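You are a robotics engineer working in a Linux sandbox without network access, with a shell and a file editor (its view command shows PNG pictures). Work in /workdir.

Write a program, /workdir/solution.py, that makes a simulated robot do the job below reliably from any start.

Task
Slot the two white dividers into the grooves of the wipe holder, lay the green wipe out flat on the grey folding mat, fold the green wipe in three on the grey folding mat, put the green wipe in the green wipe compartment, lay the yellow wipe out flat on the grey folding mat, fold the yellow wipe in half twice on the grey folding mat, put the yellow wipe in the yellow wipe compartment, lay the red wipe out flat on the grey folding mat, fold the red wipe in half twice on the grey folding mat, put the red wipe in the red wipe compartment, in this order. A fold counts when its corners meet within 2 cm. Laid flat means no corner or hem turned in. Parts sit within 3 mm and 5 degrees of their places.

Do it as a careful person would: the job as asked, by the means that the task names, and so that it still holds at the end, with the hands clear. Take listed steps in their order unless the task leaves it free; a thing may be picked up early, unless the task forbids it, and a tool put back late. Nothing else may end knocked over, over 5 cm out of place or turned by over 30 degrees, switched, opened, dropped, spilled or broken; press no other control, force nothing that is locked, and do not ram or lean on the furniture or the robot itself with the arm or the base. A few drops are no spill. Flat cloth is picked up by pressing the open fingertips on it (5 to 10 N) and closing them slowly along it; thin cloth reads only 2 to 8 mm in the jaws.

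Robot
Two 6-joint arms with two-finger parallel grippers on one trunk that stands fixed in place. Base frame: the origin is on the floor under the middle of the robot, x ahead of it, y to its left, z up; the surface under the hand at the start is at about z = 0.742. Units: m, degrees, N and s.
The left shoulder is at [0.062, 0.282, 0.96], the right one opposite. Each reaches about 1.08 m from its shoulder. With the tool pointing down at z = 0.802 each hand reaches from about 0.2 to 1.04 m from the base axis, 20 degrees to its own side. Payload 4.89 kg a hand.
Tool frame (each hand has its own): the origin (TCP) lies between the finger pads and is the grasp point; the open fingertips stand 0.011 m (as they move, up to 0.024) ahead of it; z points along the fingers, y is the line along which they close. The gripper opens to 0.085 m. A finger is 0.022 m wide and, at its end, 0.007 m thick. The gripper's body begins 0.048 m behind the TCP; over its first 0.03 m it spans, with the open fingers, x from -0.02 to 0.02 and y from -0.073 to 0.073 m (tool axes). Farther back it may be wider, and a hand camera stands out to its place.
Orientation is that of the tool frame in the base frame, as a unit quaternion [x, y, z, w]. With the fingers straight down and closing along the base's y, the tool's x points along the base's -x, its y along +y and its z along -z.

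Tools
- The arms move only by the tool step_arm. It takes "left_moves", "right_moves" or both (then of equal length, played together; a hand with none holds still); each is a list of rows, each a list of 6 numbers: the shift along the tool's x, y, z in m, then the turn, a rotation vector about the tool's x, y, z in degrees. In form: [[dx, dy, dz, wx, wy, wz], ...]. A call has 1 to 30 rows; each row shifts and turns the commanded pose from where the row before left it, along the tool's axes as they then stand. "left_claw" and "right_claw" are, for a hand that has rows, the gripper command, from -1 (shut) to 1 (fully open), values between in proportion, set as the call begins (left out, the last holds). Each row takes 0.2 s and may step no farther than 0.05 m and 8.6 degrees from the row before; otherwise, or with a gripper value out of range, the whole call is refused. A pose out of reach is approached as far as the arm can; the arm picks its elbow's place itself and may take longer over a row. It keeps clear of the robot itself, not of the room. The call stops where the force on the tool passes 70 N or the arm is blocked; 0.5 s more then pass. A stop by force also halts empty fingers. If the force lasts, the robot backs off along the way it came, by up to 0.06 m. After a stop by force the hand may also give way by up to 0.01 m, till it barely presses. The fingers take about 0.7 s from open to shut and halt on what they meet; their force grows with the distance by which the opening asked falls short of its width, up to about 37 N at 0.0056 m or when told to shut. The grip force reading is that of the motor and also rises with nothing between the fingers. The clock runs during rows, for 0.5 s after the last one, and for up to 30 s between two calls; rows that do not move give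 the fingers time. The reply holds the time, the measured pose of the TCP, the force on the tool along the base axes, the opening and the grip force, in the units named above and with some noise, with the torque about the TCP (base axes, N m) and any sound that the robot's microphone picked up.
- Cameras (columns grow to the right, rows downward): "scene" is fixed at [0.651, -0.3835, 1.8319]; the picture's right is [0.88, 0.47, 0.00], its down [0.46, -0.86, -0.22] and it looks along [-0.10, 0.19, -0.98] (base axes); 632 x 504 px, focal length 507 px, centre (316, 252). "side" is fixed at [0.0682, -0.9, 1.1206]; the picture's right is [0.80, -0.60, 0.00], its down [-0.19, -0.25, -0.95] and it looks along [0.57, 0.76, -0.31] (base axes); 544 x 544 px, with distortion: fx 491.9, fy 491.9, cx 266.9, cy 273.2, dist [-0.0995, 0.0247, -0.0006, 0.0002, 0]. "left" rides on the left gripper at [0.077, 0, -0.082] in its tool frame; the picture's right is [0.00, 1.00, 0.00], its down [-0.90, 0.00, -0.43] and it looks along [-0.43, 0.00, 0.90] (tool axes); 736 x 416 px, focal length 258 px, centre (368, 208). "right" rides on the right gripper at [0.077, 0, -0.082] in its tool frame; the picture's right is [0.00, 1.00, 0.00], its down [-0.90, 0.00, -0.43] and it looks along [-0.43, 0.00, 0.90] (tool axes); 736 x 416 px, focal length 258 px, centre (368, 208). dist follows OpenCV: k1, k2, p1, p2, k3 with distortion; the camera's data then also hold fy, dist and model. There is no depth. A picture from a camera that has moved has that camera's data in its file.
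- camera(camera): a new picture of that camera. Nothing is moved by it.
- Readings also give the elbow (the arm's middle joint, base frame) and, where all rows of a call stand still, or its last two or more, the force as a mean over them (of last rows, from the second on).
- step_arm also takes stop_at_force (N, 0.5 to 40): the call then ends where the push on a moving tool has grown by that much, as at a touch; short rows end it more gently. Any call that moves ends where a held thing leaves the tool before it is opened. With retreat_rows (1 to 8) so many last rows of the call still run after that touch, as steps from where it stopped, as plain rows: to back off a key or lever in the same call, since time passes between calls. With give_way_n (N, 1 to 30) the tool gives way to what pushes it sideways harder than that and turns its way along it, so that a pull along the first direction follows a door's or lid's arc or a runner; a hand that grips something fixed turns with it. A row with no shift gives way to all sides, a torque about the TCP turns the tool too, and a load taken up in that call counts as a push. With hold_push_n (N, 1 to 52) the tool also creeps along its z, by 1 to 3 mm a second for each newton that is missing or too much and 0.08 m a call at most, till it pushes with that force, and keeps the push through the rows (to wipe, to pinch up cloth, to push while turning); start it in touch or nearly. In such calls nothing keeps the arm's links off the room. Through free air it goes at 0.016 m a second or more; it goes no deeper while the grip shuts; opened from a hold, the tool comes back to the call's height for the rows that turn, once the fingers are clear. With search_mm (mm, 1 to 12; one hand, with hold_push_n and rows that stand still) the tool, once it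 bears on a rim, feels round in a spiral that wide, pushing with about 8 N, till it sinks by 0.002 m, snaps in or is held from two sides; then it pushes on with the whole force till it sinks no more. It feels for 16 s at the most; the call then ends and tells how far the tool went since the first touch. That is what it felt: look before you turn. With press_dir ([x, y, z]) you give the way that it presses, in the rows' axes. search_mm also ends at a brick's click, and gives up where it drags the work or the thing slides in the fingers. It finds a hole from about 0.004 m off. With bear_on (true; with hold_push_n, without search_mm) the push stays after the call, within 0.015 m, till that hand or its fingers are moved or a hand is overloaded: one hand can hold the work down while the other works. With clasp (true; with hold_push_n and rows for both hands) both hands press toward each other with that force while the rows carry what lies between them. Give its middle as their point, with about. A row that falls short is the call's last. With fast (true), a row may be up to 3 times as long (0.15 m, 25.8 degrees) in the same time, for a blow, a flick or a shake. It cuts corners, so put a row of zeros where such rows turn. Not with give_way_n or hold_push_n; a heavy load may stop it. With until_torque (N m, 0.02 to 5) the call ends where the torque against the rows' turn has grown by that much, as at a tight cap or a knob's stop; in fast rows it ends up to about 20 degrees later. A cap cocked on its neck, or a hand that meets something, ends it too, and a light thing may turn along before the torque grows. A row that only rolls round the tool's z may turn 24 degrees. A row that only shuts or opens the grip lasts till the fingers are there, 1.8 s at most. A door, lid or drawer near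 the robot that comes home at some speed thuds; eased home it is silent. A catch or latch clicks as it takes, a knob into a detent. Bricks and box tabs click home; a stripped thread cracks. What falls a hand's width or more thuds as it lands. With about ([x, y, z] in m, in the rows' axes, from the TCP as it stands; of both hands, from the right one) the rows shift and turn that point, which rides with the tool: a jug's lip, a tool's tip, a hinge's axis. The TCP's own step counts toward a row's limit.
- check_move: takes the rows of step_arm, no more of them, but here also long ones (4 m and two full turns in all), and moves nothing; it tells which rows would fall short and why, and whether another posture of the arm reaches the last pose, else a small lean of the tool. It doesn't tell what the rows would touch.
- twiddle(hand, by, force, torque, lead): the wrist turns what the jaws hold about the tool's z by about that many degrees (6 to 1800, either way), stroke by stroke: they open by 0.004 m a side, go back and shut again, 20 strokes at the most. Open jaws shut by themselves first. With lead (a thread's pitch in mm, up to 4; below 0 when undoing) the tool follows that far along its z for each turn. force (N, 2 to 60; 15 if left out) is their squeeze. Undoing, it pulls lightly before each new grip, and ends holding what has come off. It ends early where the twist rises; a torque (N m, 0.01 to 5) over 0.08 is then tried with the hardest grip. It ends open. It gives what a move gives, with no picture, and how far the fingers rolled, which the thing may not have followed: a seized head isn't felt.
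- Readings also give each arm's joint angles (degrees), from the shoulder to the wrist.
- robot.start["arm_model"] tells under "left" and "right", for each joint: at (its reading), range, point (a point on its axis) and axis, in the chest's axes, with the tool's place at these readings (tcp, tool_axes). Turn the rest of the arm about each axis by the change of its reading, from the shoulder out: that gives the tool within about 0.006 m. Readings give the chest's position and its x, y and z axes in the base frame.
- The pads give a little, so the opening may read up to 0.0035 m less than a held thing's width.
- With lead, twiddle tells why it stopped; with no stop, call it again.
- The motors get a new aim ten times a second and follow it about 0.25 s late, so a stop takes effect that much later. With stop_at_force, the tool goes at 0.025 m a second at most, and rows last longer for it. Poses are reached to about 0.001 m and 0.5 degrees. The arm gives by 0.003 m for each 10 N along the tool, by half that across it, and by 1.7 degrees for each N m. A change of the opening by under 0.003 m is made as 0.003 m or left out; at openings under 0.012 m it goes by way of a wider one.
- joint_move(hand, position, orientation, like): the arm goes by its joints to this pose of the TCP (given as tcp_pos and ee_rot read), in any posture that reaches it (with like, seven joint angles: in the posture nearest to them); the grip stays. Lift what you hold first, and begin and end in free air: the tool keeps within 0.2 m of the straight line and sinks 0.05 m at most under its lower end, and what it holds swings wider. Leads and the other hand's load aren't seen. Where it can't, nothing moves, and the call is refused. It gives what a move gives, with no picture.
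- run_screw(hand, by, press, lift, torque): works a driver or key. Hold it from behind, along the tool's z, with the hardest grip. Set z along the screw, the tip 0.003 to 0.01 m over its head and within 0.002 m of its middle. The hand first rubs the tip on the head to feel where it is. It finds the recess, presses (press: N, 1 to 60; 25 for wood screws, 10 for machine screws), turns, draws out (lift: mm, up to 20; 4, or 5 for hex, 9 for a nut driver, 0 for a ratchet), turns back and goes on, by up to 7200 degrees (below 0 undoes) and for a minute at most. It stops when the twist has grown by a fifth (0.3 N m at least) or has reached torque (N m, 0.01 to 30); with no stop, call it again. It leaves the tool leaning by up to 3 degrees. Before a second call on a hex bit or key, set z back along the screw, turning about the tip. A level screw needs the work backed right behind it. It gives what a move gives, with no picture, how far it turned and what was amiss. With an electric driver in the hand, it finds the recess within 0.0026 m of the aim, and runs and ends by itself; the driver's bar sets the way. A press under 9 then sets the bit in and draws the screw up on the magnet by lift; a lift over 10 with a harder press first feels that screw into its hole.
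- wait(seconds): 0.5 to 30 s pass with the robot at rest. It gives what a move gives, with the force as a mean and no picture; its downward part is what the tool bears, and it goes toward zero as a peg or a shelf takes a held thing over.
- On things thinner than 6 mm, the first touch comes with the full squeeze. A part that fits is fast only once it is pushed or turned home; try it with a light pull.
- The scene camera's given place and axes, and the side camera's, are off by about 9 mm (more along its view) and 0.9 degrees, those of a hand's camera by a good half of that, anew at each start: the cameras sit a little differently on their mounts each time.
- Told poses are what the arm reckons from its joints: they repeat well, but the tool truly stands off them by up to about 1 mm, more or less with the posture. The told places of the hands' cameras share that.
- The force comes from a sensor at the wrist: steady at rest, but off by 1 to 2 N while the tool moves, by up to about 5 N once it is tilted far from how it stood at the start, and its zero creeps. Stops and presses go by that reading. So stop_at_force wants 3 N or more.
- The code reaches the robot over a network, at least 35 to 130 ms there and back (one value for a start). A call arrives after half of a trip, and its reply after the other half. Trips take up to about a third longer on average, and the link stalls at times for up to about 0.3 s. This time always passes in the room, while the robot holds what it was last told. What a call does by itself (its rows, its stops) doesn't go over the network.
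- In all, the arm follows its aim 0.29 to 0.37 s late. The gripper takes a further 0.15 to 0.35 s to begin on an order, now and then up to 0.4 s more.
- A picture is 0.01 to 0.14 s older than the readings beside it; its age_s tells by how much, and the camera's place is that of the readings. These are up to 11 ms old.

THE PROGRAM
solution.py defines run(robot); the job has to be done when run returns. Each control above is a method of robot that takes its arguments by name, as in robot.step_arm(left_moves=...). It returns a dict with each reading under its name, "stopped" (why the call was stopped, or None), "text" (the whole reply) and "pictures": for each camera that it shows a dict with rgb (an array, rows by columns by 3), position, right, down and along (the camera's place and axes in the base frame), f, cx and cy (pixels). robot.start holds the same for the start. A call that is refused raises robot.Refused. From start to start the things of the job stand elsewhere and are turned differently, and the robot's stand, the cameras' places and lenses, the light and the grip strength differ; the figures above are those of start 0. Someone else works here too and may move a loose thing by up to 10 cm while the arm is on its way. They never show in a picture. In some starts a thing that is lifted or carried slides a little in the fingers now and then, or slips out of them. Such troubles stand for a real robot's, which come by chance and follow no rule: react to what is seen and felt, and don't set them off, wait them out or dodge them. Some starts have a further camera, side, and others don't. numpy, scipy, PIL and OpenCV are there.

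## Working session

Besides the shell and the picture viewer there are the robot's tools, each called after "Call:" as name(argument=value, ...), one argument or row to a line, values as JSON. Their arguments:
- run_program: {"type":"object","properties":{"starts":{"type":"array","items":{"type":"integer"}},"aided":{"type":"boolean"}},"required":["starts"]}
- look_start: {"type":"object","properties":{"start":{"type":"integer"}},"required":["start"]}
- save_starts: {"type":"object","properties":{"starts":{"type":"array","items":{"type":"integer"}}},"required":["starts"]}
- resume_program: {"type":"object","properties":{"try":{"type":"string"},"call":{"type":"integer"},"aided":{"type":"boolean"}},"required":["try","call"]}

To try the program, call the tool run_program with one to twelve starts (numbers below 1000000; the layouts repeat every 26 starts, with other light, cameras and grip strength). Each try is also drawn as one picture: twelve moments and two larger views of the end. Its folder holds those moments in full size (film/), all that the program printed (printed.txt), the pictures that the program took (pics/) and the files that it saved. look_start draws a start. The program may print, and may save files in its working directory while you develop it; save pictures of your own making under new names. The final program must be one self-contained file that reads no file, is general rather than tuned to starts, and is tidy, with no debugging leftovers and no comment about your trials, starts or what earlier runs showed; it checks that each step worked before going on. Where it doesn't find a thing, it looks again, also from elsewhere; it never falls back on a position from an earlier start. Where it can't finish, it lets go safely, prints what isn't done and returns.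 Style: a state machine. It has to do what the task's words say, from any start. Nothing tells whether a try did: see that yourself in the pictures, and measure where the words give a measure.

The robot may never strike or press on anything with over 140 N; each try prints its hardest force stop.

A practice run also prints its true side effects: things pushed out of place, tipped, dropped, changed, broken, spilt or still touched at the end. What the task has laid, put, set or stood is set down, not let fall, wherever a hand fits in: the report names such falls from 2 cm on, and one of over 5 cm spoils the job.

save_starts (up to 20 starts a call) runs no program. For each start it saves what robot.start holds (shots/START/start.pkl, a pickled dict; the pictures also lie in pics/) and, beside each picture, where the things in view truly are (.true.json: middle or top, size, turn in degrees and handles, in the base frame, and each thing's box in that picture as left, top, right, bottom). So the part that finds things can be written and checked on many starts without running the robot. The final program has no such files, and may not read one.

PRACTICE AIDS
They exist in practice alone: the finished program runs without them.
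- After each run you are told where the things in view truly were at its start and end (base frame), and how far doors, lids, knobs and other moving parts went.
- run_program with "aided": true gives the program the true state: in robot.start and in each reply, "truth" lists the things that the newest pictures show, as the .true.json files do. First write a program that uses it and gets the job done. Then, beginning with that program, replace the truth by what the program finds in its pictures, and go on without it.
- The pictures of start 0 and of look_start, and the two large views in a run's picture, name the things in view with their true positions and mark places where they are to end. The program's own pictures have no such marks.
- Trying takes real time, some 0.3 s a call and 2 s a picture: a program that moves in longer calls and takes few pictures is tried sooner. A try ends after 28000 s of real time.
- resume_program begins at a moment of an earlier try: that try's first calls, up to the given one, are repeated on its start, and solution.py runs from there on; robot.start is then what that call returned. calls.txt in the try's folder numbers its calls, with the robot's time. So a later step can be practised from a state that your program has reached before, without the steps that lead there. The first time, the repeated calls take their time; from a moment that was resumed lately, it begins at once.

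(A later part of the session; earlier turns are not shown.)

```bash
cd /workdir; cat src/a_head.py src/dbg.py src/b_motion.py src/h_cloth.py
```

```text
"""Slots two dividers into a wipe holder, then flattens, folds and stows three wipes."""
from collections import Counter
from dataclasses import dataclass, replace
from enum import Enum, auto

import cv2
import numpy as np
from scipy import ndimage
from scipy.optimize import least_squares
from scipy.spatial.transform import Rotation

HANDS = ("left", "right")
SIDE = {"left": 1.0, "right": -1.0}
OTHER = {"left": "right", "right": "left"}
UP = np.array([0.0, 0.0, 1.0])


class StepFailed(Exception):
    """A step did not give the result that it should."""


def unit(v):
    v = np.asarray(v, float)
    return v / max(np.linalg.norm(v), 1e-9)


def dist(a, b):
    return float(np.linalg.norm(np.asarray(a) - np.asarray(b)))


def perp(v):
    return np.array([-v[1], v[0]])


def cross(a, b):
    return a[0] * b[1] - a[1] * b[0]


def heading(v):
    return float(np.degrees(np.arctan2(v[1], v[0])))


def toward(degrees):
    return np.array([np.cos(np.radians(degrees)), np.sin(np.radians(degrees))])


def wrap(degrees, period=360.0):
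    return (degrees + period / 2) % period - period / 2


def at(xy, z):
    return np.array([xy[0], xy[1], z], float)


import time, pickle, os, sys, json  #DBG
np.set_printoptions(precision=4, suppress=True, linewidth=200)
T0 = time.time()
def log(*a):
    with open('log.txt', 'a') as f: print(f'[{time.time()-T0:5.0f}]', *a, file=f)
NCALL = [0]
def dbg_move(arms, part, t_real, t_sim, options):
    L = arms.reading
    for t in L.get('truth') or []:
        if t['name'].endswith('wipe'): TRUTH[t['name']] = t
    s = ' '.join(f"{h[0]} {L[h+'_tcp_pos']} e{1000*dist(L[h+'_tcp_pos'],part[h][-1].pos):.0f} F{L[h+'_force']} o{L[h+'_opening']}" for h in part)
    extra = [l for l in L['text'].split('\n') if not (l.startswith(('t:', 'left_', 'right_', 'chest', 'truth')) or 'joints allow' in l)]
    log(f"  t={L['t']:.1f} ({L['t']-t_sim:.1f}s, real {time.time()-t_real:.1f})", s, options or '', (L['stopped'] or '')[:110], [e[:200] for e in extra if not L['stopped'] or e[:30] not in L['stopped']] or '')
def truth_of(reply, name):
    return [t for t in (reply.get('truth') or []) if t['name'] == name]
def save_img(name, rgb):
    cv2.imwrite(name + '.jpg', np.ascontiguousarray(rgb[..., ::-1]), [cv2.IMWRITE_JPEG_QUALITY, 92])
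def save_pkl(name, obj):
    pickle.dump(obj, open(name + '.pkl', 'wb'))
TRUTH = {}
NLOOK = [0]
def dbg_look(cell, view, reply):
    NLOOK[0] += 1
    TRUTH.pop('white divider', None)
    for t in reply.get('truth') or []:
        if t['name'] == 'white divider': TRUTH.setdefault(t['name'], []).append(t)
        else: TRUTH[t['name']] = t
    pic = dict(view.picture); pic['rgb'] = np.asarray(reply['pictures'][view.name]['rgb'])
    save_pkl(f'look{NLOOK[0]:03d}_{view.name}', {'pic': pic, 'name': view.name, 'error': cell.errors[view.name], 'gains': cell.gains[view.name], 'truth': dict(TRUTH), 'mat': cell.mat and (cell.mat.origin, cell.mat.turn), 'holder': cell.holder and (cell.holder.origin, cell.holder.turn), 't': cell.arms.reading['t']})
    log('look', NLOOK[0], view.name)
def dbg_wipe(cell, colour, tag):
    t = TRUTH.get(colour + ' wipe')
    if t:
        c = np.array(t['own_corners'])
        log('TRUTH', tag, colour, 'open', t['lies_open'], 'top', t['top_z'], 'sides', [round(dist(c[i], c[(i+1) % 4]), 3) for i in range(4)], (c - at(cell.mat.origin, 0.741)).round(3).tolist())
def guarded(f):
    def g(robot):
        try: f(robot)
        except Exception:
            import traceback; log(traceback.format_exc()); print('EXC', traceback.format_exc()[-200:])
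    return g
NSNAP = [0]
def snap(robot, hand, crop=True):
    p = np.asarray(robot.camera(camera=hand)['pictures'][hand]['rgb']); NSNAP[0] += 1
    save_img(f'snap{NSNAP[0]:02d}', p[110:340, 208:528] if crop is True else p[crop] if crop else p)
P = dict(snaps=False, film='', tents=False, gfar=-0.004, gbite=0.04, lead=0.05, gtug=0.0, gside=0.02)
def start_number():
    try: return int(os.getcwd().split('start')[-1])
    except ValueError: return 0
def dbg_fold(cell, colour, tag):
    t = TRUTH.get(colour + ' wipe')
    if not t: return
    c = 1000 * (np.array(t['own_corners']) - at(cell.mat.origin, 0.741))
    d = c[:, None] - c[None]; d2 = np.linalg.norm(d[..., :2], axis=-1); d3 = np.linalg.norm(d, axis=-1)
    near = (d2 < 45)
    log('TRUE', tag, colour[0], t['lies_open'], ' '.join('%.0f,%.0f,%.0f' % tuple(p) for p in c), 'max2d %.0f 3d %.0f' % (d2[near].max(), d3[near].max()) if near.sum() > 4 else '')
def dbg_hang(cloth, hand, tag):
    tip = cloth.arms.measured(hand).tip
    for t in cloth.arms.reading.get('truth') or []:
        if t['name'].endswith('wipe') and t['name'][:-5] == P.get('colour'):
            log('HANG', tag, ' '.join('%.0f,%.0f,%.0f' % tuple(p) for p in 1000 * (np.array(t['own_corners']) - tip)))
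def dbg_now(cell, colour, tag):
    for t in cell.arms.reading.get('truth') or []:
        if t['name'].endswith('wipe'): TRUTH[t['name']] = t
    dbg_fold(cell, colour, tag)
def dbg_stage(cloth, grips):
    R = cloth.arms.reading
    log('STAGE', ' '.join('%s o%.0f F%.0f T%.2f' % (h[0], 1000 * R[h + '_opening'], R[h + '_force'][2], np.array(R[h + '_torque'])[:2] @ toward(g.yaw)) for h, g in grips.items()))
    for h, g in grips.items():
        if P.get('tents') and isinstance(g, Ridge) and 0.020 < R[h + '_opening'] < 0.039:
            v = cloth.cell.look(h); log('TENT', h, NLOOK[0], round(1000 * R[h + '_opening']), json.dumps([*np.round(g.middle, 4), round(g.yaw, 1), g.lean]))
        if h[0] in P['film']: snap(cloth.cell.robot, h)

# ---------------------------------------------------------------- arms

FULL_OPENING = 0.085
TIP = 0.024                 # fingertips ahead of the TCP with the jaws nearly shut
FINGER = 0.007              # thickness of a fingertip
TOOL_LENGTH = 0.242         # wrist centre to TCP
WRIST_LINK = 0.100
WRIST_OFFSET = 0.134        # wrist centre beside the plane of the arm
ARM_SPAN = 0.812            # upper arm and forearm, almost stretched
MOST_ROLL = 172.0           # of the last joint


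@dataclass(frozen=True)
class Pose:
    """A TCP pose. The hand camera faces along `yaw`; `lean` is the horizontal
    direction in which the fingers point, its length their angle from the vertical."""
    pos: np.ndarray
    yaw: float = 0.0
    lean: tuple = (0.0, 0.0)

    @property
    def axes(self):
        tilt = Rotation.from_rotvec([self.lean[1], -self.lean[0], 0.0], degrees=True)
        turn = Rotation.from_euler("z", self.yaw, degrees=True)
        return (tilt * turn).as_matrix() @ np.diag([-1.0, 1.0, -1.0])

    @property
    def tip(self):
        return self.pos + TIP * self.axes[:, 2]

    @staticmethod
    def with_tip(tip, yaw=0.0, lean=(0.0, 0.0)):
        pose = Pose(np.asarray(tip, float), yaw, tuple(lean))
        return pose.shifted(-TIP * pose.axes[:, 2])

    @staticmethod
    def from_axes(pos, axes, near_yaw):
        z = axes[:, 2]
        lean = unit(z[:2]) * np.degrees(np.arccos(np.clip(-z[2], -1, 1)))
        turn = Pose(pos, 0.0, lean).axes.T @ axes
        yaw = -np.degrees(np.arctan2(turn[1, 0], turn[0, 0]))
        return Pose(np.array(pos, float), near_yaw + wrap(yaw - near_yaw), tuple(lean))

    def shifted(self, by):
        return replace(self, pos=self.pos + np.asarray(by, float))

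    def raised(self, by):
        return self.shifted(by * UP)

    def at_height(self, z):
        return replace(self, pos=at(self.pos, z))

    def blend(self, other, t):
        lean = (1 - t) * np.asarray(self.lean) + t * np.asarray(other.lean)
        return Pose((1 - t) * self.pos + t * other.pos, (1 - t) * self.yaw + t * other.yaw, tuple(lean))

    def angle_to(self, other):
        halves = [self.blend(other, t).axes for t in (0.0, 0.05, 0.95, 1.0)]
        return float(max(20 * np.degrees(Rotation.from_matrix(a.T @ b).magnitude()) for a, b in (halves[:2], halves[2:])))


def eased(poses, rows):
    if rows == 1:
        return poses
    table = np.array([[*p.pos, p.yaw, *p.lean] for p in poses])
    table = np.pad(table, ((rows - 1, rows - 1), (0, 0)), mode="edge")
    means = np.lib.stride_tricks.sliding_window_view(table, rows, axis=0).mean(axis=-1)
    return [Pose(m[:3], m[3], tuple(m[4:])) for m in means]


def claw_for(opening):
    return float(np.clip(2 * opening / FULL_OPENING - 1, -1, 1))


class Arms:
    """Turns paths of poses into step_arm calls and keeps track of the commanded poses."""

    def __init__(self, robot):
        self.robot = robot
        self.reading = robot.start
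        chest = np.array(robot.start["chest position"])
        self.shoulder = {h: chest + robot.start["arm_model"][h]["point"][0] for h in HANDS}
        self.aim = {h: self.measured(h) for h in HANDS}

    def measured(self, hand):
        axes = Rotation.from_quat(self.reading[hand + "_ee_rot"]).as_matrix()
        joints = self.reading[hand + "_joint angles"]
        return Pose.from_axes(self.reading[hand + "_tcp_pos"], axes, SIDE[hand] * (joints[-1] - joints[0]))

    def opening(self, hand):
        return self.reading[hand + "_opening"]

    def force(self, hand):
        return np.array(self.reading.get(hand + "_mean force", self.reading[hand + "_force"]))

    def posture(self, hand, pose):
        """The distance from the shoulder to the end of the forearm, and the angle of the last joint."""
        x, _, z = pose.axes.T
        centre = pose.pos - TOOL_LENGTH * z
        out = (centre - self.shoulder[hand])[:2]
        azimuth = heading(out) + SIDE[hand] * np.degrees(np.arcsin(min(1.0, WRIST_OFFSET / np.linalg.norm(out))))
        normal = at(perp(toward(azimuth)), 0.0)
        link = unit(np.cross(z, normal))
        forearm_end = centre - WRIST_LINK * link + SIDE[hand] * WRIST_OFFSET * normal
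        roll, upright_roll = np.degrees(np.arctan2(np.cross(link, x) @ z, -link @ x)), pose.yaw - azimuth
        return dist(forearm_end, self.shoulder[hand]), upright_roll + wrap(roll - upright_roll)

    def spare_reach(self, hand, pose):
        """How far the pose is inside the arm's reach (m); below zero it is out of reach."""
        span, roll = self.posture(hand, pose)
        return min(ARM_SPAN - span, span - 0.17, (MOST_ROLL - abs(roll)) / 100)

    def within_reach(self, hand, pose, level=False, spare=0.012):
        """The pose, leaned outward about the fingertips as far as the reach asks for.
        With `level` it leans only about the closing line, so both fingertips stay equally high."""
        out = unit((pose.pos - self.shoulder[hand])[:2])
        if level:
            out = toward(pose.yaw) * np.sign(out @ toward(pose.yaw))
        tries = [Pose.with_tip(pose.tip, pose.yaw, np.asarray(pose.lean) + angle * out) for angle in range(0, 46, 3)]
        fitting = [p for p in tries if self.spare_reach(hand, p) >= spare]
        return fitting[0] if fitting else max(tries, key=lambda p: self.spare_reach(hand, p))

    def move(self, paths, step=0.048, opening=None, rest=0, ease=1, **options):
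        """Leads one or both hands through their poses; returns why it was stopped, or None.
        `ease` spreads each change of speed over so many rows, which keeps a hanging cloth from swinging."""
        paths = {h: [p] if isinstance(p, Pose) else list(p) for h, p in paths.items()}
        turn_step = 24.0 if options.get("fast") else 8.3
        poses = {h: [self.aim[h]] for h in paths}
        for goals in zip(*paths.values()):
            legs = [(h, poses[h][-1], goal) for h, goal in zip(paths, goals)]
            count = max(max(dist(a.pos, b.pos) / step, a.angle_to(b) / turn_step) for _, a, b in legs)
            count = max(1, int(np.ceil(count)))
            for h, a, b in legs:
                poses[h] += [a.blend(b, k / count) for k in range(1, count + 1)]
        for h in paths:
            poses[h] = eased(poses[h], ease) + [poses[h][-1]] * rest
        total = len(next(iter(poses.values()))) - 1
        for first in range(0, total, 30):
            part = {h: poses[h][first:first + 31] for h in paths}
            call = {h + "_moves": [self._row(a, b) for a, b in zip(p, p[1:])] for h, p in part.items()}
            if opening is not None:
                call.update({h + "_claw": claw_for(opening) for h in paths})
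            t_real, t_sim = time.time(), self.reading["t"]  #DBG
            self.reading = self.robot.step_arm(**call, **options)
            dbg_move(self, part, t_real, t_sim, options)  #DBG
            for h in paths:
                self._track(h, part[h][-1], pressing=bool(options.keys() & {"hold_push_n", "stop_at_force"}))
            if self.reading["stopped"]:
                return self.reading["stopped"]
        return None

    def would_meet(self, goals):
        """Whether the arms would be in each other's way with the hands at these poses."""
        if len(goals) < 2:
            return False
        over = {h: self.within_reach(h, goal.raised(0.1)) for h, goal in goals.items()}
        paths = {h: [self.aim[h].blend(over[h], t) for t in (0.0, 0.25, 0.5, 0.75, 1.0)] + [goals[h]] for h in goals}
        reply = self.robot.check_move(**{h + "_moves": [self._row(a, b) for a, b in zip(p, p[1:])] for h, p in paths.items()})
        log('CHECK', reply['text'][:200])  #DBG
        return "other arm" in reply["text"]

    def swing(self, hand, pose):
        """Takes a hand to the pose by its joints, into the posture that the arm had at the start."""
        self.reading = self.robot.joint_move(hand=hand, position=pose.pos.tolist(), like=list(self.robot.start[hand + "_joint angles"]),
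                                             orientation=Rotation.from_matrix(pose.axes).as_quat().tolist())
        self.aim[hand] = self.measured(hand)

    def grip(self, hands, opening, rest=0, **options):
        return self.move({h: self.aim[h] for h in hands}, opening=opening, rest=rest, **options)

    def _track(self, hand, wanted, pressing):
        """Where the arm did not get to its aim, the robot goes on from where the tool stands."""
        actual = self.measured(hand)
        if pressing:
            along = actual.axes[:, 2]
            actual = actual.shifted(0.0003 * max(0.0, -self.force(hand) @ along) * along)
        arrived = dist(actual.pos, wanted.pos) < 0.0012 and actual.angle_to(wanted) < 0.7
        self.aim[hand] = wanted if arrived else actual

    @staticmethod
    def _row(a, b):
        shift = a.axes.T @ (b.pos - a.pos)
        turn = Rotation.from_matrix(a.axes.T @ b.axes).as_rotvec(degrees=True)
        return [round(float(v), 6) for v in (*shift, *turn)]


# ---------------------------------------------------------------- handling cloth

PLY = 0.001                 # thickness of one layer
BITE = 0.034                # how much cloth a pinch gathers at a hem
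PINCH_OPENING = 0.039
HELD = 0.0005               # the jaws read more than this with cloth between them
JAMMED = 0.0055             # and more than this where the gathered cloth stands crosswise between them


def tip_shortfall(opening):
    """How far the fingertips stand back from their shut position at this opening."""
    return 0.0567 - np.sqrt(0.057 ** 2 - (opening / 2 - 0.006) ** 2)


def spreading_lean(apart):
    """Hands that work close together lean away from each other."""
    return float(np.interp(apart, (0.10, 0.23), (30.0, 0.0)))


@dataclass(frozen=True)
class Grip:
    """A pinch across an edge of a wipe. The inner finger stays where it is set down on the cloth;
    the outer one runs along the ground and gathers all layers against it."""
    edge: np.ndarray
    inward: np.ndarray
    yaw: float
    layers: int = 1
    lean: float = 0.0       # about the closing line, the fingers pointing along the yaw
    ground: float = MAT_Z
    bite: float = BITE
    tug: float = 0.0        # so far the inner finger first draws the top layer inward, which curls a fold up
    hover = 0.003

    @property
    def opening(self):
        return self.bite + 0.005 + self.tug

    @property
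    def push(self):
        return (7.0, 7.0, 10.0, 15.0, 15.0)[self.layers]

    @property
    def drift(self):
        return at(self.tug * self.inward, 0.0)

    @property
    def stages(self):
        if self.layers < 3:
            return 0.026, 0.013, 0.0
        return tuple(np.linspace(self.opening, 0.014, round(self.bite / 0.01) + 1)[0 if self.tug else 1:])

    def pose(self, opening):
        """The hand tilts as it shuts, so that the outer finger stays down."""
        gap = max(opening, 0.006)
        if self.layers < 2:
            slope = (self.layers + 1) * PLY / (self.opening + FINGER)
        else:
            slope = (self.layers + 1) / 2 * PLY / (gap + FINGER)
        height = self.ground + slope * (gap / 2 + FINGER) + 0.011 * abs(np.sin(np.radians(self.lean)))
        lean = np.degrees(np.arcsin(slope)) * self.inward + self.lean * toward(self.yaw)
        pose = Pose.with_tip(at(self.edge + (self.bite - gap / 2) * self.inward, height), self.yaw, lean)
        return pose.shifted(tip_shortfall(opening) * pose.axes[:, 2])


@dataclass(frozen=True)
class Ridge:
    """A pinch on the line of a fold, which runs along the yaw. Both fingers draw the cloth in and raise it."""
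    middle: np.ndarray
    yaw: float
    opening, hover, push, drift, stages = 0.045, 0.004, 7.0, (0.0, 0.0, 0.0), (0.0343, 0.0237, 0.013)

    def pose(self, opening):
        pose = Pose.with_tip(at(self.middle, MAT_Z), self.yaw)
        return pose.shifted(tip_shortfall(opening) * pose.axes[:, 2])


class Cloth:
    """What the hands do with a wipe."""

    def __init__(self, cell):
        self.cell, self.arms = cell, cell.arms

    def fitted(self, hand, grip):
        """The grip, leaned as far as the arm's reach asks for; None if it is out of reach."""
        out = np.sign((grip.edge - self.arms.shoulder[hand][:2]) @ toward(grip.yaw))
        for extra in range(0, 31, 3):
            leaned = replace(grip, lean=grip.lean + out * extra)
            pose = leaned.pose(grip.opening)
            if min(self.arms.spare_reach(hand, p) for p in (pose, pose.raised(0.045))) > 0.01:
                return leaned
            if out * grip.lean < 0:
                break
        return None

    def holds(self, hands):
        return all(self.arms.opening(h) > HELD for h in hands)

    def approach(self, poses, opening, colour, shape):
        """Brings the hands down to their poses, after a last look whether the wipe still lies as `shape` has it."""
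        self.cell.travel(self.cell.make_room({h: pose.raised(0.042) for h, pose in poses.items()}), opening=opening)
        if has_moved(self.cell.look(next(iter(poses))), colour, shape):
            raise StepFailed("the wipe has been moved")
        if self.arms.move(poses, step=0.022):
            raise StepFailed("a hand met something above the wipe")

    def pinch(self, grips, colour, shape):
        opening = max(grip.opening for grip in grips.values())
        self.approach({h: grip.pose(opening).raised(grip.hover) for h, grip in grips.items()}, opening, colour, shape)
        self.gather(grips)

    def gather(self, grips):
        """Presses the open fingertips on the cloth and closes them slowly along it."""
        arms, kind = self.arms, max(grips.values(), key=lambda grip: grip.push)
        poses = {h: grip.pose(kind.opening) for h, grip in grips.items()}
        arms.grip(grips, None, rest=2, hold_push_n=kind.push)
        for opening in kind.stages:
            if kind.stages[-1]: dbg_stage(self, grips)  #DBG
            lift = {h: arms.aim[h].pos[2] - poses[h].pos[2] for h in grips}
            poses = {h: grip.pose(opening).shifted(grip.drift) for h, grip in grips.items()}
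            arms.move({h: poses[h].raised(lift[h]) for h in grips}, opening=opening, hold_push_n=kind.push)
        if kind.stages[-1]:
            dbg_stage(self, grips)  #DBG
            arms.move({h: arms.aim[h].raised(0.0003 * kind.push) for h in grips})
            arms.grip(grips, 0.0)
        else:
            self.settle(grips)
        log('PINCH', [(h[0], getattr(g, 'layers', 'R'), round(getattr(g, 'lean', 0)), arms.opening(h)) for h, g in grips.items()])  #DBG
        if not self.holds(grips):
            raise StepFailed("the pinch did not catch the wipe")

    def settle(self, hands):
        """Shuts the jaws firmly; where the gathered cloth jams them, they ease and shut again."""
        arms = self.arms
        if max(arms.opening(h) for h in hands) > 0.003:
            arms.grip(hands, 0.0)
        jammed = [h for h in hands if arms.opening(h) > JAMMED]
        if jammed:
            arms.grip(jammed, max(arms.opening(h) for h in jammed) + 0.006)
            arms.grip(jammed, 0.0)

    def carry(self, paths, **options):
        """Leads the holding hands through their poses."""
        arms = self.arms
        stopped = arms.move({h: [arms.within_reach(h, p) for p in path] for h, path in paths.items()}, **options)
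        if not self.holds(paths):
            raise StepFailed("the wipe slipped from the fingers")
        short = max(dist(arms.measured(h).tip, path[-1].tip) for h, path in paths.items())
        if (stopped or short > 0.02) and "stop_at_force" not in options:
            raise StepFailed("a hand was held up on its way")

    def smooth_off(self, ways, layers):
        """Lets go, and strokes the gathered edge flat with the hind finger."""
        arms, opening = self.arms, 0.05
        arms.grip(ways, opening)
        paths = {}
        for h, way in ways.items():
            here = arms.aim[h]
            level = here.raised(MAT_Z + (layers + 3.5) * PLY - tip_shortfall(opening) - here.tip[2])
            reach = opening / 2 + BITE + 0.006
            paths[h] = [level, level.shifted(at(reach * way, 0.0)), level.shifted(at(reach * way, 0.05))]
        arms.move({h: [arms.within_reach(h, p, level=True) for p in path] for h, path in paths.items()}, step=0.014)

    def draw_out(self, hand):
        """Hangs the wipe from one hand and lays it out aslant across the mat."""
        mat, here = self.cell.mat, self.arms.aim[hand]
        start, end = mat.place((-0.15, -0.10)), mat.place((0.11, 0.15))
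        way = unit(end - start)
        yaw = heading(way) - 90
        self.carry({hand: [Pose.with_tip(at(here.tip, MAT_Z + 0.32), here.yaw),
                           Pose.with_tip(at(start, MAT_Z + 0.39), yaw)]}, ease=4)
        self.carry({hand: [Pose.with_tip(at(start, MAT_Z + 0.33), yaw),
                           Pose.with_tip(at(end, MAT_Z + 0.010), yaw)]}, step=0.04, ease=4)
        self.smooth_off({hand: way}, 4)

    def spread(self):
        """Hangs the wipe taut between both hands and draws it over the table's edge onto the mat."""
        mat, arms = self.cell.mat, self.arms

        def poses(width, lean, *places):
            middle = 0.012 + max(0.0, width / 2 - 0.13)
            yaws = {h: mat.turn - 90 * SIDE[h] for h in HANDS}
            return {h: [Pose.with_tip(at(mat.place((x, middle + SIDE[h] * width / 2)), MAT_Z + z), yaws[h],
                                      lean * toward(yaws[h])) for x, z in places] for h in HANDS}

        width = dist(arms.aim["left"].tip, arms.aim["right"].tip)
        lean = spreading_lean(width)
        paths = poses(width, lean, (-0.12, 0.30), (-0.215, 0.30))
        self.carry({h: [arms.aim[h].raised(0.10)] + paths[h] for h in HANDS}, ease=3)
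        self.carry(poses(0.37, lean, (-0.215, 0.30)), step=0.01, stop_at_force=3)
        width = dist(arms.aim["left"].tip, arms.aim["right"].tip) - 0.006
        log('width', round(width, 3))  #DBG
        self.carry(poses(width, spreading_lean(width), (-0.215, 0.20), (-0.08, 0.12), (0.105, 0.006)), step=0.035, ease=4)
        self.smooth_off({h: toward(mat.turn) for h in HANDS}, 1)

    def stroke(self, hand, start, end):
        """Strokes just above the cloth with the shut fingers, which lays down what stands up."""
        yaw = wrap(heading(end - start) + 90, 180)
        first, last = (Pose.with_tip(at(p, MAT_Z + 3.5 * PLY), yaw) for p in (start, end))
        path = [self.arms.within_reach(hand, p) for p in (first.raised(0.04), first, last, last.raised(0.04))]
        self.cell.travel(self.cell.make_room({hand: path[0]}), opening=0.0)
        self.arms.move({hand: path[1:]}, step=0.016)

    def let_go(self):
        """Frees the hands after a mishap. A wipe that hangs from a hand is laid on the mat first."""
        arms, self.cell.keeper = self.arms, None
        holding = [h for h in HANDS if HELD < arms.opening(h) < 0.02 and arms.aim[h].tip[2] > MAT_Z + 0.03]
        for hand in HANDS:
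            if hand not in holding[:1] and arms.opening(hand) < 0.03:
                arms.grip([hand], PINCH_OPENING)
        if holding:
            hand, other = holding[0], OTHER[holding[0]]
            arms.move({other: arms.within_reach(other, arms.aim[other].shifted((0.0, 0.06 * SIDE[other], 0.06)))})
            self.cell.travel({other: self.cell.parked(other)})
            self.draw_out(hand)
```

```bash
cd /workdir; cat src/e_cell.py src/k_job.py dev/one.py dev/plan.py dev/full.py
```

```text
# ---------------------------------------------------------------- the work cell

TRAVEL_Z = 0.90             # a TCP at this height clears everything on the table


class Cell:
    """The arms and the cameras, with what is known of the holder and the mat."""

    def __init__(self, robot):
        self.robot = robot
        self.arms = Arms(robot)
        self.errors = {name: np.zeros(7) for name in ("scene", *HANDS)}
        self.gains = {name: np.ones(3) for name in self.errors}
        self.holder = self.mat = None
        self.keeper = None      # a hand that keeps hold of a wipe while the other one works

    def look(self, camera):
        reply = self.robot.camera(camera=camera)
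        picture = dict(reply["pictures"][camera])
        picture["rgb"] = np.asarray(picture["rgb"], np.float32) * self.gains[camera].astype(np.float32)
        if camera in HANDS:
            picture["opening"] = self.arms.opening(camera)
        view = View(camera, picture, self.errors[camera])
        dbg_look(self, view, reply)  #DBG
        return view

    def travel(self, goals, opening=FULL_OPENING):
        """Takes empty hands to their goals. An arm that is held up backs out, and then takes a new posture."""
        arms = self.arms
        for attempt in range(3):
            self._lead(goals, opening)
            late = [h for h in goals if dist(arms.measured(h).pos, goals[h].pos) > 0.008]
            if not late:
                return
            log('LATE', late, attempt)  #DBG
            for hand in late:
                here = arms.aim[hand]
                arms.move({hand: here.shifted((np.clip(0.5 - here.pos[0], -0.06, 0.06), 0.0, 0.06))})
                if attempt == 1 and arms.aim[hand].pos[2] > TRAVEL_Z:
                    arms.swing(hand, self.parked(hand))
        raise StepFailed("a hand did not get to its place")

    def _lead(self, goals, opening):
        """Up to a height that is clear, across, and down."""
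        arms = self.arms
        low = {h: arms.aim[h].raised(max(0.0, TRAVEL_Z - 0.04 - arms.aim[h].pos[2])) for h in goals}
        if any(dist(low[h].pos, arms.aim[h].pos) > 0.02 for h in goals):
            arms.move({h: arms.within_reach(h, low[h]) for h in goals}, step=0.1, fast=True)
        paths = {}
        for h, goal in goals.items():
            over = [p.at_height(max(p.pos[2], TRAVEL_Z)) for p in (arms.aim[h], goal)]
            paths[h] = [arms.within_reach(h, p) for p in over] + [goal]
        arms.move(paths, step=0.13, opening=opening, fast=True)
        if any(dist(arms.measured(h).pos, goals[h].pos) > 0.008 for h in goals):
            arms.move(goals, step=0.13, fast=True)

    def parked(self, hand):
        """A pose beside the mat, out of the other hand's way."""
        middle = self.mat.origin if self.mat else (0.55, 0.0)
        return Pose(np.array([0.48, middle[1] + SIDE[hand] * 0.42, 1.05]))

    def make_room(self, goals):
        """The goals, with a hand that has nothing to do sent out of the way."""
        return {h: self.parked(h) for h in HANDS if h != self.keeper} | goals

    def viewpoint(self, hand, target, height, yaw=0.0, z=MAT_Z):
        """The pose whose camera, `height` above the target, has it in the middle of its clear field."""
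        shift = 0.077 - 0.19 * height
        pose = Pose(at(np.asarray(target)[:2] + shift * toward(yaw), z + height - 0.082), yaw)
        return self.arms.within_reach(hand, pose)

    def look_at(self, hand, target, height, yaw=0.0):
        """A picture from above the target, with the other hand out of the way."""
        self.travel(self.make_room({hand: self.viewpoint(hand, target, height, yaw)}))
        return self.look(hand)

    def survey(self):
        """Finds the holder and the mat, and calibrates the cameras on their edges."""
        self.travel({h: self.parked(h) for h in HANDS})
        views = self._first_sight()
        holder, mat = self.holder, self.mat
        rounds = [(mat.origin, 0.45, 0.0, holder.place((-0.03, 0.0)), 0.36, 0.0),
                  (mat.place((0.0, -0.08)), 0.30, -80.0, holder.place((-0.01, -0.08)), 0.24, -90.0),
                  (mat.place((-0.04, 0.06)), 0.26, 60.0, holder.place((-0.01, -0.02)), 0.22, 90.0)]
        for left_target, left_height, left_yaw, right_target, right_height, right_yaw in rounds:
            self.travel({"left": self.viewpoint("left", left_target, left_height, left_yaw),
                         "right": self.viewpoint("right", right_target, right_height, right_yaw)})
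            views += [self.look(h) for h in HANDS]
        holder = find_holder(views[-5]) or holder
        mat = find_mat(views[-6]) or mat
        sightings = []
        for view in views:
            guesses = (self.holder, self.mat) if view.name == "scene" else (holder, mat)
            for marks, guess in zip((HOLDER_MARKS, MAT_MARKS), guesses):
                _, pixels, found = marks.trace(view, guess)
                if found.sum() >= 12:
                    sightings.append((view, marks, pixels, found))
        holder, mat, errors, misfit = adjust(sightings, holder, mat)
        log('survey', holder, mat, {k: (v * 1000).round(1).tolist() for k, v in errors.items()}, misfit, [(v.name[0], int(f.sum())) for v, _, _, f in sightings])  #DBG
        if misfit > 0.001 or not set(HANDS) <= set(errors):
            raise StepFailed("the pictures of the holder and the mat do not agree")
        self.holder, self.mat = holder, mat
        self.errors.update(errors)
        for name in self.gains:
            self._balance([v.with_error(self.errors[name]) for v in views if v.name == name])

    def _first_sight(self):
        """A rough idea of the holder and the mat: from the scene camera, else from the hands'."""
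        views = [self.look("scene")]
        self.holder, self.mat = find_holder(views[0]), find_mat(views[0])
        if self.holder and self.mat:
            return views
        for hand, y in (("right", -0.35), ("right", -0.1), ("left", 0.1), ("left", 0.35)):
            view = self.look_at(hand, (0.6, y), 0.5)
            self.holder, self.mat = self.holder or find_holder(view), self.mat or find_mat(view)
            if self.holder and self.mat:
                return []
        raise StepFailed("the holder or the mat was not found")

    def _balance(self, views):
        """Takes out a camera's colour cast, with the grey mat as the reference."""
        tops = [TopView(view, self.mat.origin, 0.15, cell=0.005) for view in views]
        grey = np.concatenate([top.rgb[top.seen] for top in tops] or [np.zeros((0, 3))])
        if len(grey) > 200:
            grey = np.median(grey, axis=0)
            self.gains[views[0].name] *= grey.mean() / grey * MAT_TINT



# ---------------------------------------------------------------- the job

class State(Enum):
    SURVEY = auto()
    CHECK_SLOT = auto()
    TAKE_DIVIDER = auto()
    SLOT_DIVIDER = auto()
    INSPECT_WIPE = auto()
    DRAW_OUT = auto()
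    SPREAD = auto()
    STROKE = auto()
    FOLD = auto()
    CHECK_FOLD = auto()
    TAKE_CORNER = auto()
    FOLD_AGAIN = auto()
    STOW = auto()
    CHECK_STOWED = auto()
    DONE = auto()
    GIVE_UP = auto()


# How often a state may be entered for one divider or wipe, and where to go on when it fails.
LIMITS = {State.SURVEY: (3, State.SURVEY),
          State.CHECK_SLOT: (10, State.CHECK_SLOT),
          State.TAKE_DIVIDER: (6, State.CHECK_SLOT),
          State.SLOT_DIVIDER: (6, State.CHECK_SLOT),
          State.INSPECT_WIPE: (70, State.INSPECT_WIPE),
          State.DRAW_OUT: (15, State.INSPECT_WIPE),
          State.SPREAD: (25, State.INSPECT_WIPE),
          State.STROKE: (12, State.INSPECT_WIPE),
          State.FOLD: (14, State.INSPECT_WIPE),
          State.CHECK_FOLD: (40, State.INSPECT_WIPE),
          State.TAKE_CORNER: (20, State.INSPECT_WIPE),
          State.FOLD_AGAIN: (14, State.INSPECT_WIPE),
          State.STOW: (8, State.CHECK_FOLD),
          State.CHECK_STOWED: (8, State.CHECK_STOWED)}


class Job:
    """The state machine. Each state's method does one step and returns the next state."""

    def __init__(self, robot):
        self.cell = Cell(robot)
        self.cloth, self.dividers = Cloth(self.cell), Dividers(self.cell)
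        self.slots, self.colours = list(range(len(SLOTS))), list(FOLDS)
        self.visits = Counter()
        self.previous = None
        self.flattener = self.folder = self.sheet = self.grips = None
        self.folds = 0

    def run(self, state=State.SURVEY):
        while state in LIMITS:
            limit, on_failure = LIMITS[state]
            self.visits[state] += 1
            if self.visits[state] > limit:
                break
            log('STATE', state.name, self.colours[:1], round(self.cell.arms.reading['t']))  #DBG
            try:
                following = getattr(self, state.name.lower())()
            except (StepFailed, self.cell.robot.Refused) as failure:
                print(f"{state.name.lower().replace('_', ' ')}: {failure}")
                log('FAILED', failure)  #DBG
                self.free_hands()
                following = on_failure
            self.previous, state = state, following
        self.finish()

    def free_hands(self):
        try:
            if self.slots:
                self.dividers.let_go()
            else:
                self.cloth.let_go()
        except (StepFailed, self.cell.robot.Refused) as failure:
            print(f"letting go: {failure}")

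    def finish(self):
        self.free_hands()
        try:
            self.cell.travel({h: self.cell.parked(h) for h in HANDS})
        except (StepFailed, self.cell.robot.Refused) as failure:
            print(f"parking: {failure}")
        left_over = [f"divider {k + 1}" for k in self.slots] + [f"the {colour} wipe" for colour in self.colours]
        print("Not done: " + ", ".join(left_over) if left_over else "Done.")
        log('END', left_over, round(self.cell.arms.reading['t']))  #DBG

    def next_thing(self):
        self.visits.clear()
        if self.slots:
            return State.TAKE_DIVIDER
        if not self.colours:
            return State.DONE
        self.flattener = Flattener(self.cell, self.cloth, self.colours[0])
        self.folder = Folder(self.cell, self.cloth, self.colours[0])
        return State.INSPECT_WIPE

    def survey(self):
        self.cell.survey()
        return self.next_thing()

    def take_divider(self):
        self.dividers.pick(self.dividers.locate())
        return State.SLOT_DIVIDER

    def slot_divider(self):
        self.dividers.insert(self.slots[0], self.visits[State.SLOT_DIVIDER] - 1)
        return State.CHECK_SLOT

    def check_slot(self):
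        if not self.dividers.is_seated(self.slots[0]):
            return State.TAKE_DIVIDER
        self.slots.pop(0)
        return self.next_thing()

    def find_wipe(self):
        """The wipe's outline: over the mat first, then all over the table, and from close by."""
        cell, colour = self.cell, self.colours[0]
        for hand, place in (("left", (0.0, 0.0)), ("left", (0.1, 0.3)), ("right", (0.05, -0.35)), ("left", (0.3, 0.0))):
            view = cell.look_at(hand, cell.mat.place(place), 0.45)
            shape, whole = wipe_shape(view, colour, cell.holder, cell.mat.origin)
            if whole and dist(shape.middle, cell.mat.origin) < 0.15:
                return shape
            shape, _ = wipe_shape(view, colour, cell.holder, cell.mat.place((0.15, 0.0)), 0.6)
            if shape:
                hand = "left" if cell.mat.local(shape.middle)[1] > -0.1 else "right"
                view = cell.look_at(hand, shape.middle, 0.36, heading(shape.middle - cell.arms.shoulder[hand][:2]))
                shape, _ = wipe_shape(view, colour, cell.holder, shape.middle, 0.3)
                if shape:
                    return shape
        raise StepFailed(f"the {colour} wipe was not found")

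    def inspect_wipe(self):
        mat, shape = self.cell.mat, self.find_wipe()
        dbg_fold(self.cell, self.colours[0], 'look0')  #DBG
        sheet = self.sheet = Sheet(shape)
        on_mat = np.all(np.abs(mat.local(shape.points)) < np.add(MAT_HALF, 0.004))
        log('SHEET', (1000 * sheet.sides).round(), 'miss', (1000 * sheet.missing).round(), 'dent', (1000 * sheet.dents).round(), round(1000 * sheet.skew), on_mat)  #DBG
        if sheet.is_flat() and on_mat and sheet.is_square_to(mat):
            return State.FOLD
        if sheet.is_open() and on_mat and MOST_MISSING <= sheet.missing.max() < 0.035 and self.previous is not State.STROKE:
            return State.STROKE
        if dist(shape.middle, mat.origin) > 0.2 or self.flattener.is_stuck(shape):
            return State.DRAW_OUT
        self.grips = self.flattener.spreading_grips(shape)
        return State.SPREAD if self.grips else State.DRAW_OUT

    def draw_out(self):
        self.flattener.draw_out(self.sheet.shape)
        return State.INSPECT_WIPE

    def spread(self):
        self.flattener.spread(self.sheet.shape, self.grips)
        return State.INSPECT_WIPE

    def stroke(self):
        self.flattener.stroke_corners(self.sheet)
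        return State.INSPECT_WIPE

    def fold(self):
        self.folder.fold(self.sheet)
        self.folds, self.flattener.top_corner = 1, self.folder.top_corner(stowed=False)
        return State.CHECK_FOLD

    def check_fold(self):
        self.sheet = self.folder.measure(self.folds)
        return State.TAKE_CORNER if self.cell.keeper else State.STOW

    def take_corner(self):
        return State.FOLD_AGAIN if self.folder.take_corner(self.sheet) else State.CHECK_FOLD

    def fold_again(self):
        self.folder.fold_in_half_again(self.sheet)
        self.folds = 2
        return State.CHECK_FOLD

    def stow(self):
        self.folder.stow(self.sheet)
        return State.CHECK_STOWED

    def check_stowed(self):
        if not self.folder.is_stowed():
            print(f"the {self.colours[0]} wipe does not lie well in its compartment")
            self.flattener.top_corner = self.folder.top_corner(stowed=True)
            return State.INSPECT_WIPE
        self.colours.pop(0)
        return self.next_thing()


def run(robot):
    Job(robot).run()

class OneJob(Job):
    forced = False
    def next_thing(self):
        if not P.get('dividers'): self.slots = []
        P['colour'] = self.colours[0] if self.colours else None
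        return Job.next_thing(self)
    def inspect_wipe(self):
        if self.cell.arms.reading['t'] > P.get('until', 1e9): return State.DONE
        return Job.inspect_wipe(self)
    def fold(self):
        if self.folder.attempts >= P.get('tries', 1) or self.cell.arms.reading['t'] > P.get('until', 1e9): return State.DONE
        return Job.fold(self)
    def check_fold(self):
        following = Job.check_fold(self)
        if P.get('force') == self.folds and not self.forced:
            self.forced = True
            raise StepFailed('forced')
        return following
    def stow(self):
        return Job.stow(self) if P.get('stow', True) else State.DONE
    def check_stowed(self):
        if P.get('force') == 'stowed' and not self.forced:
            self.forced = True
            log('OK?', self.folder.is_stowed(), 'forced')
            self.flattener.top_corner = self.folder.top_corner(stowed=True)
            return State.INSPECT_WIPE
        return Job.check_stowed(self)
def run(robot):
    k = start_number()
    job = OneJob(robot)
    job.colours, extra = PLAN[k]
    P.update(extra)
    if P.get('swing'):
        job.cell.arms.swing('left', job.cell.parked('left')); log('SWING', job.cell.arms.aim['left'])
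    job.run()
run = guarded(run)
_m = Folder.is_true
def _t(self, *a):
    ok = _m(self, *a); log('VERDICT', ok)
    return ok or P.get('lenient', False)
Folder.is_true = _t
V = [dict(lead=0.035, gside=0.02), dict(lead=0.06, gside=0.02), dict(lead=0.06, gside=0.0, gtug=0.005), dict(lead=0.045, gside=0.035, gbite=0.032)]
PLAN = {k: (['green'], dict(until=150, lenient=True, snaps=True, **V[i % 4])) for i, k in enumerate((25, 22, 8, 2, 10, 19, 0, 3, 5, 7, 12, 16))}
P['redo'] = False; LIMITS[State.INSPECT_WIPE] = (18, State.INSPECT_WIPE)
_next = Job.next_thing
def _nt(self):
    P['colour'] = self.colours[0] if self.colours else None
    return _next(self)
Job.next_thing = _nt
run = guarded(run)
```

```bash
cd /workdir; sed -n '/def stow_strip/,/def stow_square/p' old/src_v13/j_fold.py; cat src/i_flat.py; ls runs | tail -30; cat dev/pick.py
```

```text
    def stow_strip(self, sheet):
        """The right hand takes the strip by its right end and tows it over the wall into its compartment."""
        arms, opening = self.arms, 0.04
        near_right, far_right, far_left, near_left = sheet.in_frame(self.cell.mat)
        right, left = (near_right + far_right) / 2, (near_left + far_left) / 2
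        grip = Grip(right, unit(left - right), heading(left - right) - 90, 3, bite=P['gbite'])
        self.cloth.pinch({"right": self.cloth.fitted("right", grip) or grip}, self.colour, sheet.shape)
        dbg_now(self.cell, self.colour, 'pinched')  #DBG
        aside = -np.clip(self.compartment.local(left)[0], -0.04, 0.04)      # steering wide brings the tail into line
        path = self.inside(0.0, (0.8 * aside, 0.19, RIM_Z + 0.055), (0.5 * aside, 0.0, RIM_Z + 0.05),
                           (0.0, -0.06, RIM_Z + 0.01), (0.0, -0.142 + grip.bite, FLOOR_Z + 0.008))
        if P['snaps']: snap(self.cell.robot, 'right', (slice(100, 416), slice(168, 568)))  #DBG
        self.cloth.carry({"right": [arms.aim["right"].raised(0.06)]}, step=0.025, ease=2)
        dbg_now(self.cell, self.colour, 'pinched up')  #DBG
        if P['snaps']: snap(self.cell.robot, 'right', (slice(100, 416), slice(168, 568)))  #DBG
        self.cloth.carry({"right": path}, step=0.025, ease=2)
        arms.grip(["right"], opening)
        low = FLOOR_Z + 0.0065 - tip_shortfall(opening)
        arms.move({"right": self.inside(0.0, (0.0, -0.142 + grip.bite, low), (0.0, -0.133, low), (0.0, -0.133, low + 0.07))}, step=0.014)

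    def stow_square(self, sheet):

# ---------------------------------------------------------------- laying a wipe out flat

KEEP_OUT_MIDDLE, KEEP_OUT_HALF = (0.035, 0.0), (0.215, 0.176)       # the holder with the dividers' rack
MOST_MISSING = 0.0135       # a corner of the outline that is blunter than this is turned in


class Sheet:
    """A wipe's outline, compared with the quadrilateral that its sides make."""

    def __init__(self, shape):
        self.shape, self.corners = shape, shape.frame_corners()
        following = np.roll(self.corners, -1, axis=0)
        self.sides = np.linalg.norm(following - self.corners, axis=1)
        self.middle = self.corners.mean(axis=0)
        self.missing = np.array([-shape.depth(c) for c in self.corners])
        self.dents = np.array([max(-shape.depth(a + t * (b - a)) for t in np.linspace(0.15, 0.85, 15))
                               for a, b in zip(self.corners, following)])
        diagonals = np.linalg.norm(self.corners[:2] - self.corners[2:], axis=1)
        self.skew = abs(diagonals[0] - diagonals[1])

    def is_open(self):
        return self.sides.min() > 0.85 * WIPE_SIDE and np.ptp(self.sides) < 0.025 and self.dents.max() < 0.015

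    def is_flat(self):
        return (self.is_open() and np.ptp(self.sides) < 0.014 and self.skew < 0.02
                and self.dents.max() < 0.007 and self.missing.max() < MOST_MISSING)

    def is_square_to(self, frame):
        return abs(wrap(heading(self.corners[1] - self.corners[0]) - frame.turn, 90)) < 12

    def size_in(self, frame):
        """The lengths of the right and the left side, and those of the near and the far side."""
        near_right, far_right, far_left, near_left = self.in_frame(frame)
        return np.array([(dist(near_right, far_right), dist(near_left, far_left)),
                         (dist(near_right, near_left), dist(far_right, far_left))])

    def in_frame(self, frame):
        """The corners in the order near right, far right, far left, near left."""
        first = np.argmin(frame.local(self.corners).sum(axis=1))
        return np.roll(self.corners, -first, axis=0)


def squareness(corner):
    """From 0 to 1: how much a corner of the outline looks like one of the wipe's own."""
    angle = np.exp(-0.5 * ((corner.angle - 90) / 9) ** 2)
    sharp = np.exp(-0.5 * (max(0.0, corner.blunt - 0.004) / 0.005) ** 2)
    return float(angle * sharp * np.interp(min(corner.lengths), (0.0, 0.05), (0.3, 1.0)))


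@dataclass(frozen=True)
class Hold:
    """A place on the outline where a hand may pinch; `along` is the way of the edge there."""
    point: np.ndarray
    inward: np.ndarray
    along: np.ndarray


def edge_hold(shape, index):
    return Hold(shape.points[index], shape.inward(index), perp(shape.inward(index)))


def corner_hold(corner, side, distance=0.018):
    along = corner.edges[side]
    return Hold(corner.point + distance * along, perp(along) * (1, -1)[side], along)


def pair_grips(left, right, mat):
    """Grips for the two hands, and their worth: best abreast, and so that spreading turns the wipe over."""
    across = left.point - right.point
    line, lean = wrap(heading(across) - mat.turn - 90), spreading_lean(np.linalg.norm(across))
    turned_over = sum(np.sign(cross(hold.inward, across)) for hold in (left, right))
    grips = {}
    for h, hold in (("left", left), ("right", right)):
        facing = mat.turn + line - 90 * SIDE[h]
        grips[h] = Grip(hold.point, hold.inward, facing + wrap(heading(hold.along) - facing, 180), lean=lean)
    return np.interp(abs(line), (55, 95, 112, 115), (1.0, 0.6, 0.5, 0.0)) * (0.8 + 0.1 * turned_over), grips


def spreading_choices(shape):
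    """Pairs of holds by which the wipe may be spread, each with a score."""
    corners = [c for c in shape.corners() if squareness(c) > 0.15]
    for k, a in enumerate(corners):
        for b in corners[:k]:
            way, apart = unit(b.point - a.point), dist(a.point, b.point)
            if apart < WIPE_SIDE + 0.025:
                sides = [int(np.argmax([edge @ w for edge in c.edges])) for c, w in ((a, way), (b, -way))]
                facing = min(a.edges[sides[0]] @ way, -b.edges[sides[1]] @ way)
                score = squareness(a) * squareness(b) * np.interp(facing, (-0.3, 0.9), (0.4, 1.0))
                if apart > WIPE_SIDE - 0.012 and min(a.lengths[sides[0]], b.lengths[sides[1]]) > 0.7 * apart:
                    score *= 2.5        # a whole hem
                yield score * (1.0 if sides[0] != sides[1] else 0.7), corner_hold(a, sides[0]), corner_hold(b, sides[1])
        for side, length in enumerate(a.lengths):
            length = min(length, WIPE_SIDE)
            yield (0.45 * squareness(a) * length / WIPE_SIDE, corner_hold(a, side),
                   corner_hold(a, side, length - 0.025))
        for index in range(0, len(shape.points), 15):
            hold = edge_hold(shape, index)
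            way, apart = unit(hold.point - a.point), dist(hold.point, a.point)
            side = int(np.argmax([edge @ way for edge in a.edges]))
            if apart < WIPE_SIDE and abs(hold.along @ way) > 0.5 and shape.depth(hold.point + BITE * hold.inward) > 0.008:
                yield 0.1 * squareness(a) * apart / WIPE_SIDE, corner_hold(a, side), hold


def hanging_choices(shape):
    """Holds by which one hand may take up the wipe: score, hold and the layers to reckon with."""
    for corner in shape.corners():
        if corner.angle > 60 and corner.blunt < 0.012:
            for side, length in enumerate(corner.lengths):
                yield (0.4 + squareness(corner)) * np.interp(length, (0.0, 0.1), (0.7, 1.0)), corner_hold(corner, side, 0.03), 2
    for index in range(0, len(shape.points), 20):
        hold = edge_hold(shape, index)
        outlying = dist(hold.point, shape.middle) / WIPE_SIDE
        if shape.depth(hold.point + BITE * hold.inward) > 0.008:
            yield 0.4 * outlying, hold, 2
        for depth in (0.04, 0.07):
            middle = hold.point + depth * hold.inward
            if shape.depth(middle) > 0.025:
                for way in (hold.inward, hold.along):
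                    yield 0.1 * outlying / (1 + 20 * depth), Hold(middle - BITE / 2 * way, way, perp(way)), 0


class Flattener:
    """Lays a crumpled wipe out on the mat, by hanging it from one hand or spreading it between two."""

    def __init__(self, cell, cloth, colour):
        self.cell, self.cloth, self.colour = cell, cloth, colour
        self.chance = np.random.default_rng(0)
        self.missed = []        # where pinches failed since the wipe was last lifted
        self.areas = []         # of the outlines from which it was spread
        self.top_corner = None  # of a folded wipe: the way from its middle to where the top layer has a free corner

    def is_stuck(self, shape):
        """Spreading does not open a wipe whose layers come up together."""
        no_gain = len(self.areas) >= 3 and max(*self.areas[-2:], shape.area) < 1.1 * self.areas[-3]
        return no_gain or self.top_corner is not None

    def placed(self, hand, grip):
        """The grip, set on the ground under it; None where the hand does not fit or reach."""
        holder, middle = self.cell.holder, grip.edge + 0.4 * BITE * grip.inward
        across = Frame(middle, heading(grip.inward))
        hand_corners = holder.local(across.place(rectangle((0.0, 0.0), (0.052, 0.024))))
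        if self.cell.mat.local(across.place(rectangle((0.0, 0.0), (0.027, 0.011))))[:, 0].min() < -MAT_HALF[0] - 0.018:
            return None
        if (np.abs(hand_corners - KEEP_OUT_MIDDLE) - KEEP_OUT_HALF).max(axis=1).min() > 0.0:
            return self.cloth.fitted(hand, grip)
        for colour, half in COMPARTMENT_HALF.items():
            if np.all(np.abs(hand_corners - LABELS[colour]) < half):
                return self.cloth.fitted(hand, replace(grip, ground=FLOOR_Z))
        return None

    def best(self, choices):
        """The best choice of grips that the hands can make; chance keeps it from going round in circles."""
        def worth(choice):
            score, grips = choice
            misses = sum(dist(grip.edge, place) < 0.025 for grip in grips.values() for place in self.missed)
            return score * self.chance.uniform(0.85, 1.15) * 0.4 ** misses

        for score, grips in sorted(choices, key=worth, reverse=True):
            grips = {h: self.placed(h, grip) for h, grip in grips.items()}
            if all(grips.values()) and not self.cell.arms.would_meet({h: g.pose(g.opening) for h, g in grips.items()}):
                log('CHOICE', round(score, 2), [(h[0], self.cell.mat.local(g.edge).round(3), round(g.yaw), g.layers) for h, g in grips.items()])  #DBG
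                return grips
        return None

    def take(self, grips, shape):
        self.missed += [grip.edge for grip in grips.values()]
        self.cloth.pinch(grips, self.colour, shape)
        self.missed = []

    def spreading_grips(self, shape):
        mat, choices = self.cell.mat, []
        for score, first, second in spreading_choices(shape):
            for worth, grips in (pair_grips(first, second, mat), pair_grips(second, first, mat)):
                if worth > 0 and dist(first.point, second.point) > 0.11:
                    choices.append((score * worth, grips))
        return self.best(choices)

    def spread(self, shape, grips):
        self.take(grips, shape)
        self.areas.append(shape.area)
        self.cloth.spread()

    def draw_out(self, shape):
        choices, top_layer_only = [], self.is_stuck(shape)
        for score, hold, layers in hanging_choices(shape):
            if self.top_corner is not None:
                score *= np.exp(40 * (hold.point - shape.middle) @ self.top_corner) * (0.1 if layers else 1.0)
            for hand in HANDS:
                azimuth = heading(hold.point - self.cell.arms.shoulder[hand][:2])
                grip = Grip(hold.point, hold.inward, azimuth + wrap(heading(hold.along) - azimuth, 180), layers)
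                weight = 1.0 if SIDE[hand] * (self.cell.mat.local(hold.point)[1] + 0.1) > 0 else 0.3
                choices.append((score * weight * (0.01 if top_layer_only and layers else 1.0), {hand: grip}))
        grips = self.best(choices)
        if grips is None:
            raise StepFailed("no hand can get at the wipe")
        self.take(grips, shape)
        self.areas, self.top_corner = [], None
        self.cloth.draw_out(*grips)

    def stroke_corners(self, sheet):
        for corner, missing in zip(sheet.corners, sheet.missing):
            if missing > 0.010:
                way = unit(corner - sheet.middle)
                hand = "left" if self.cell.mat.local(corner)[1] > 0 else "right"
                self.cloth.stroke(hand, corner - (2 * missing + 0.035) * way, corner + 0.008 * way)
124_start3
124_start4
124_start49
124_start5
124_start6
124_start7
125_start0
125_start14
125_start16
125_start18
125_start19
125_start2
125_start21
125_start22
125_start24
125_start25
125_start8
125_start9
126_start0
126_start10
126_start12
126_start16
126_start19
126_start2
126_start22
126_start25
126_start3
126_start5
126_start7
126_start8
"""top views of the looks that precede TRUE lines matching a pattern: python3 dev/pick.py RUN 'look2 g' half cols scale starts..."""
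import sys,re,glob
sys.path.insert(0,'/workdir/dev')
from load import *
run,pat,half,cols,scale=sys.argv[1],sys.argv[2],float(sys.argv[3]),int(sys.argv[4]),float(sys.argv[5])
ims=[]; nmax=int(os.environ.get('N',99))
for k in sys.argv[6:]:
    n=0
    for l in open(f'runs/{run}_start{k}/log.txt'):
        m=re.search(r' look (\d+) (\w+)',l)
        if m: f=f'runs/{run}_start{k}/look{int(m.group(1)):03d}_{m.group(2)}.pkl'
        m=re.search(r'TRUE ('+pat+')',l)
        if m and n<nmax:
            n+=1
            d=pickle.load(open(f,'rb')); p=d['pic']; p['rgb']=p['rgb'].astype(np.float32)*d['gains'].astype(np.float32); v=View(d['name'],p,d['error'])
            c={'g':'green','y':'yellow','r':'red'}[re.search(r'TRUE \S+ (.)',l).group(1)]; t=d['truth'][c+' wipe']
            top=TopView(v,np.array(t['centre'][:2]),half,cell=0.001/scale)
            im=np.clip(top.rgb*float(os.environ.get('G',1.3)),0,255).astype(np.uint8)[...,::-1].copy()
            if not os.environ.get('NOMARK'):
                for q in t['own_corners']:
                    u=top.to_pixels(v.on_plane(v.project(np.array(q)),MAT_Z)); cv2.circle(im,(int(u[0]),int(u[1])),2,(255,0,255),-1)
            im=np.ascontiguousarray(np.rot90(im.transpose(1,0,2),2))
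            cv2.putText(im,f'{k} {m.group(1)} #{f[-13:-9].strip("k_")}',(3,12),0,0.4,(255,255,255),1); ims.append(im)
while len(ims)%cols: ims.append(np.zeros_like(ims[0]))
cv2.imwrite('tmp/v.png',np.vstack([np.hstack(ims[i:i+cols]) for i in range(0,len(ims),cols)]))
```

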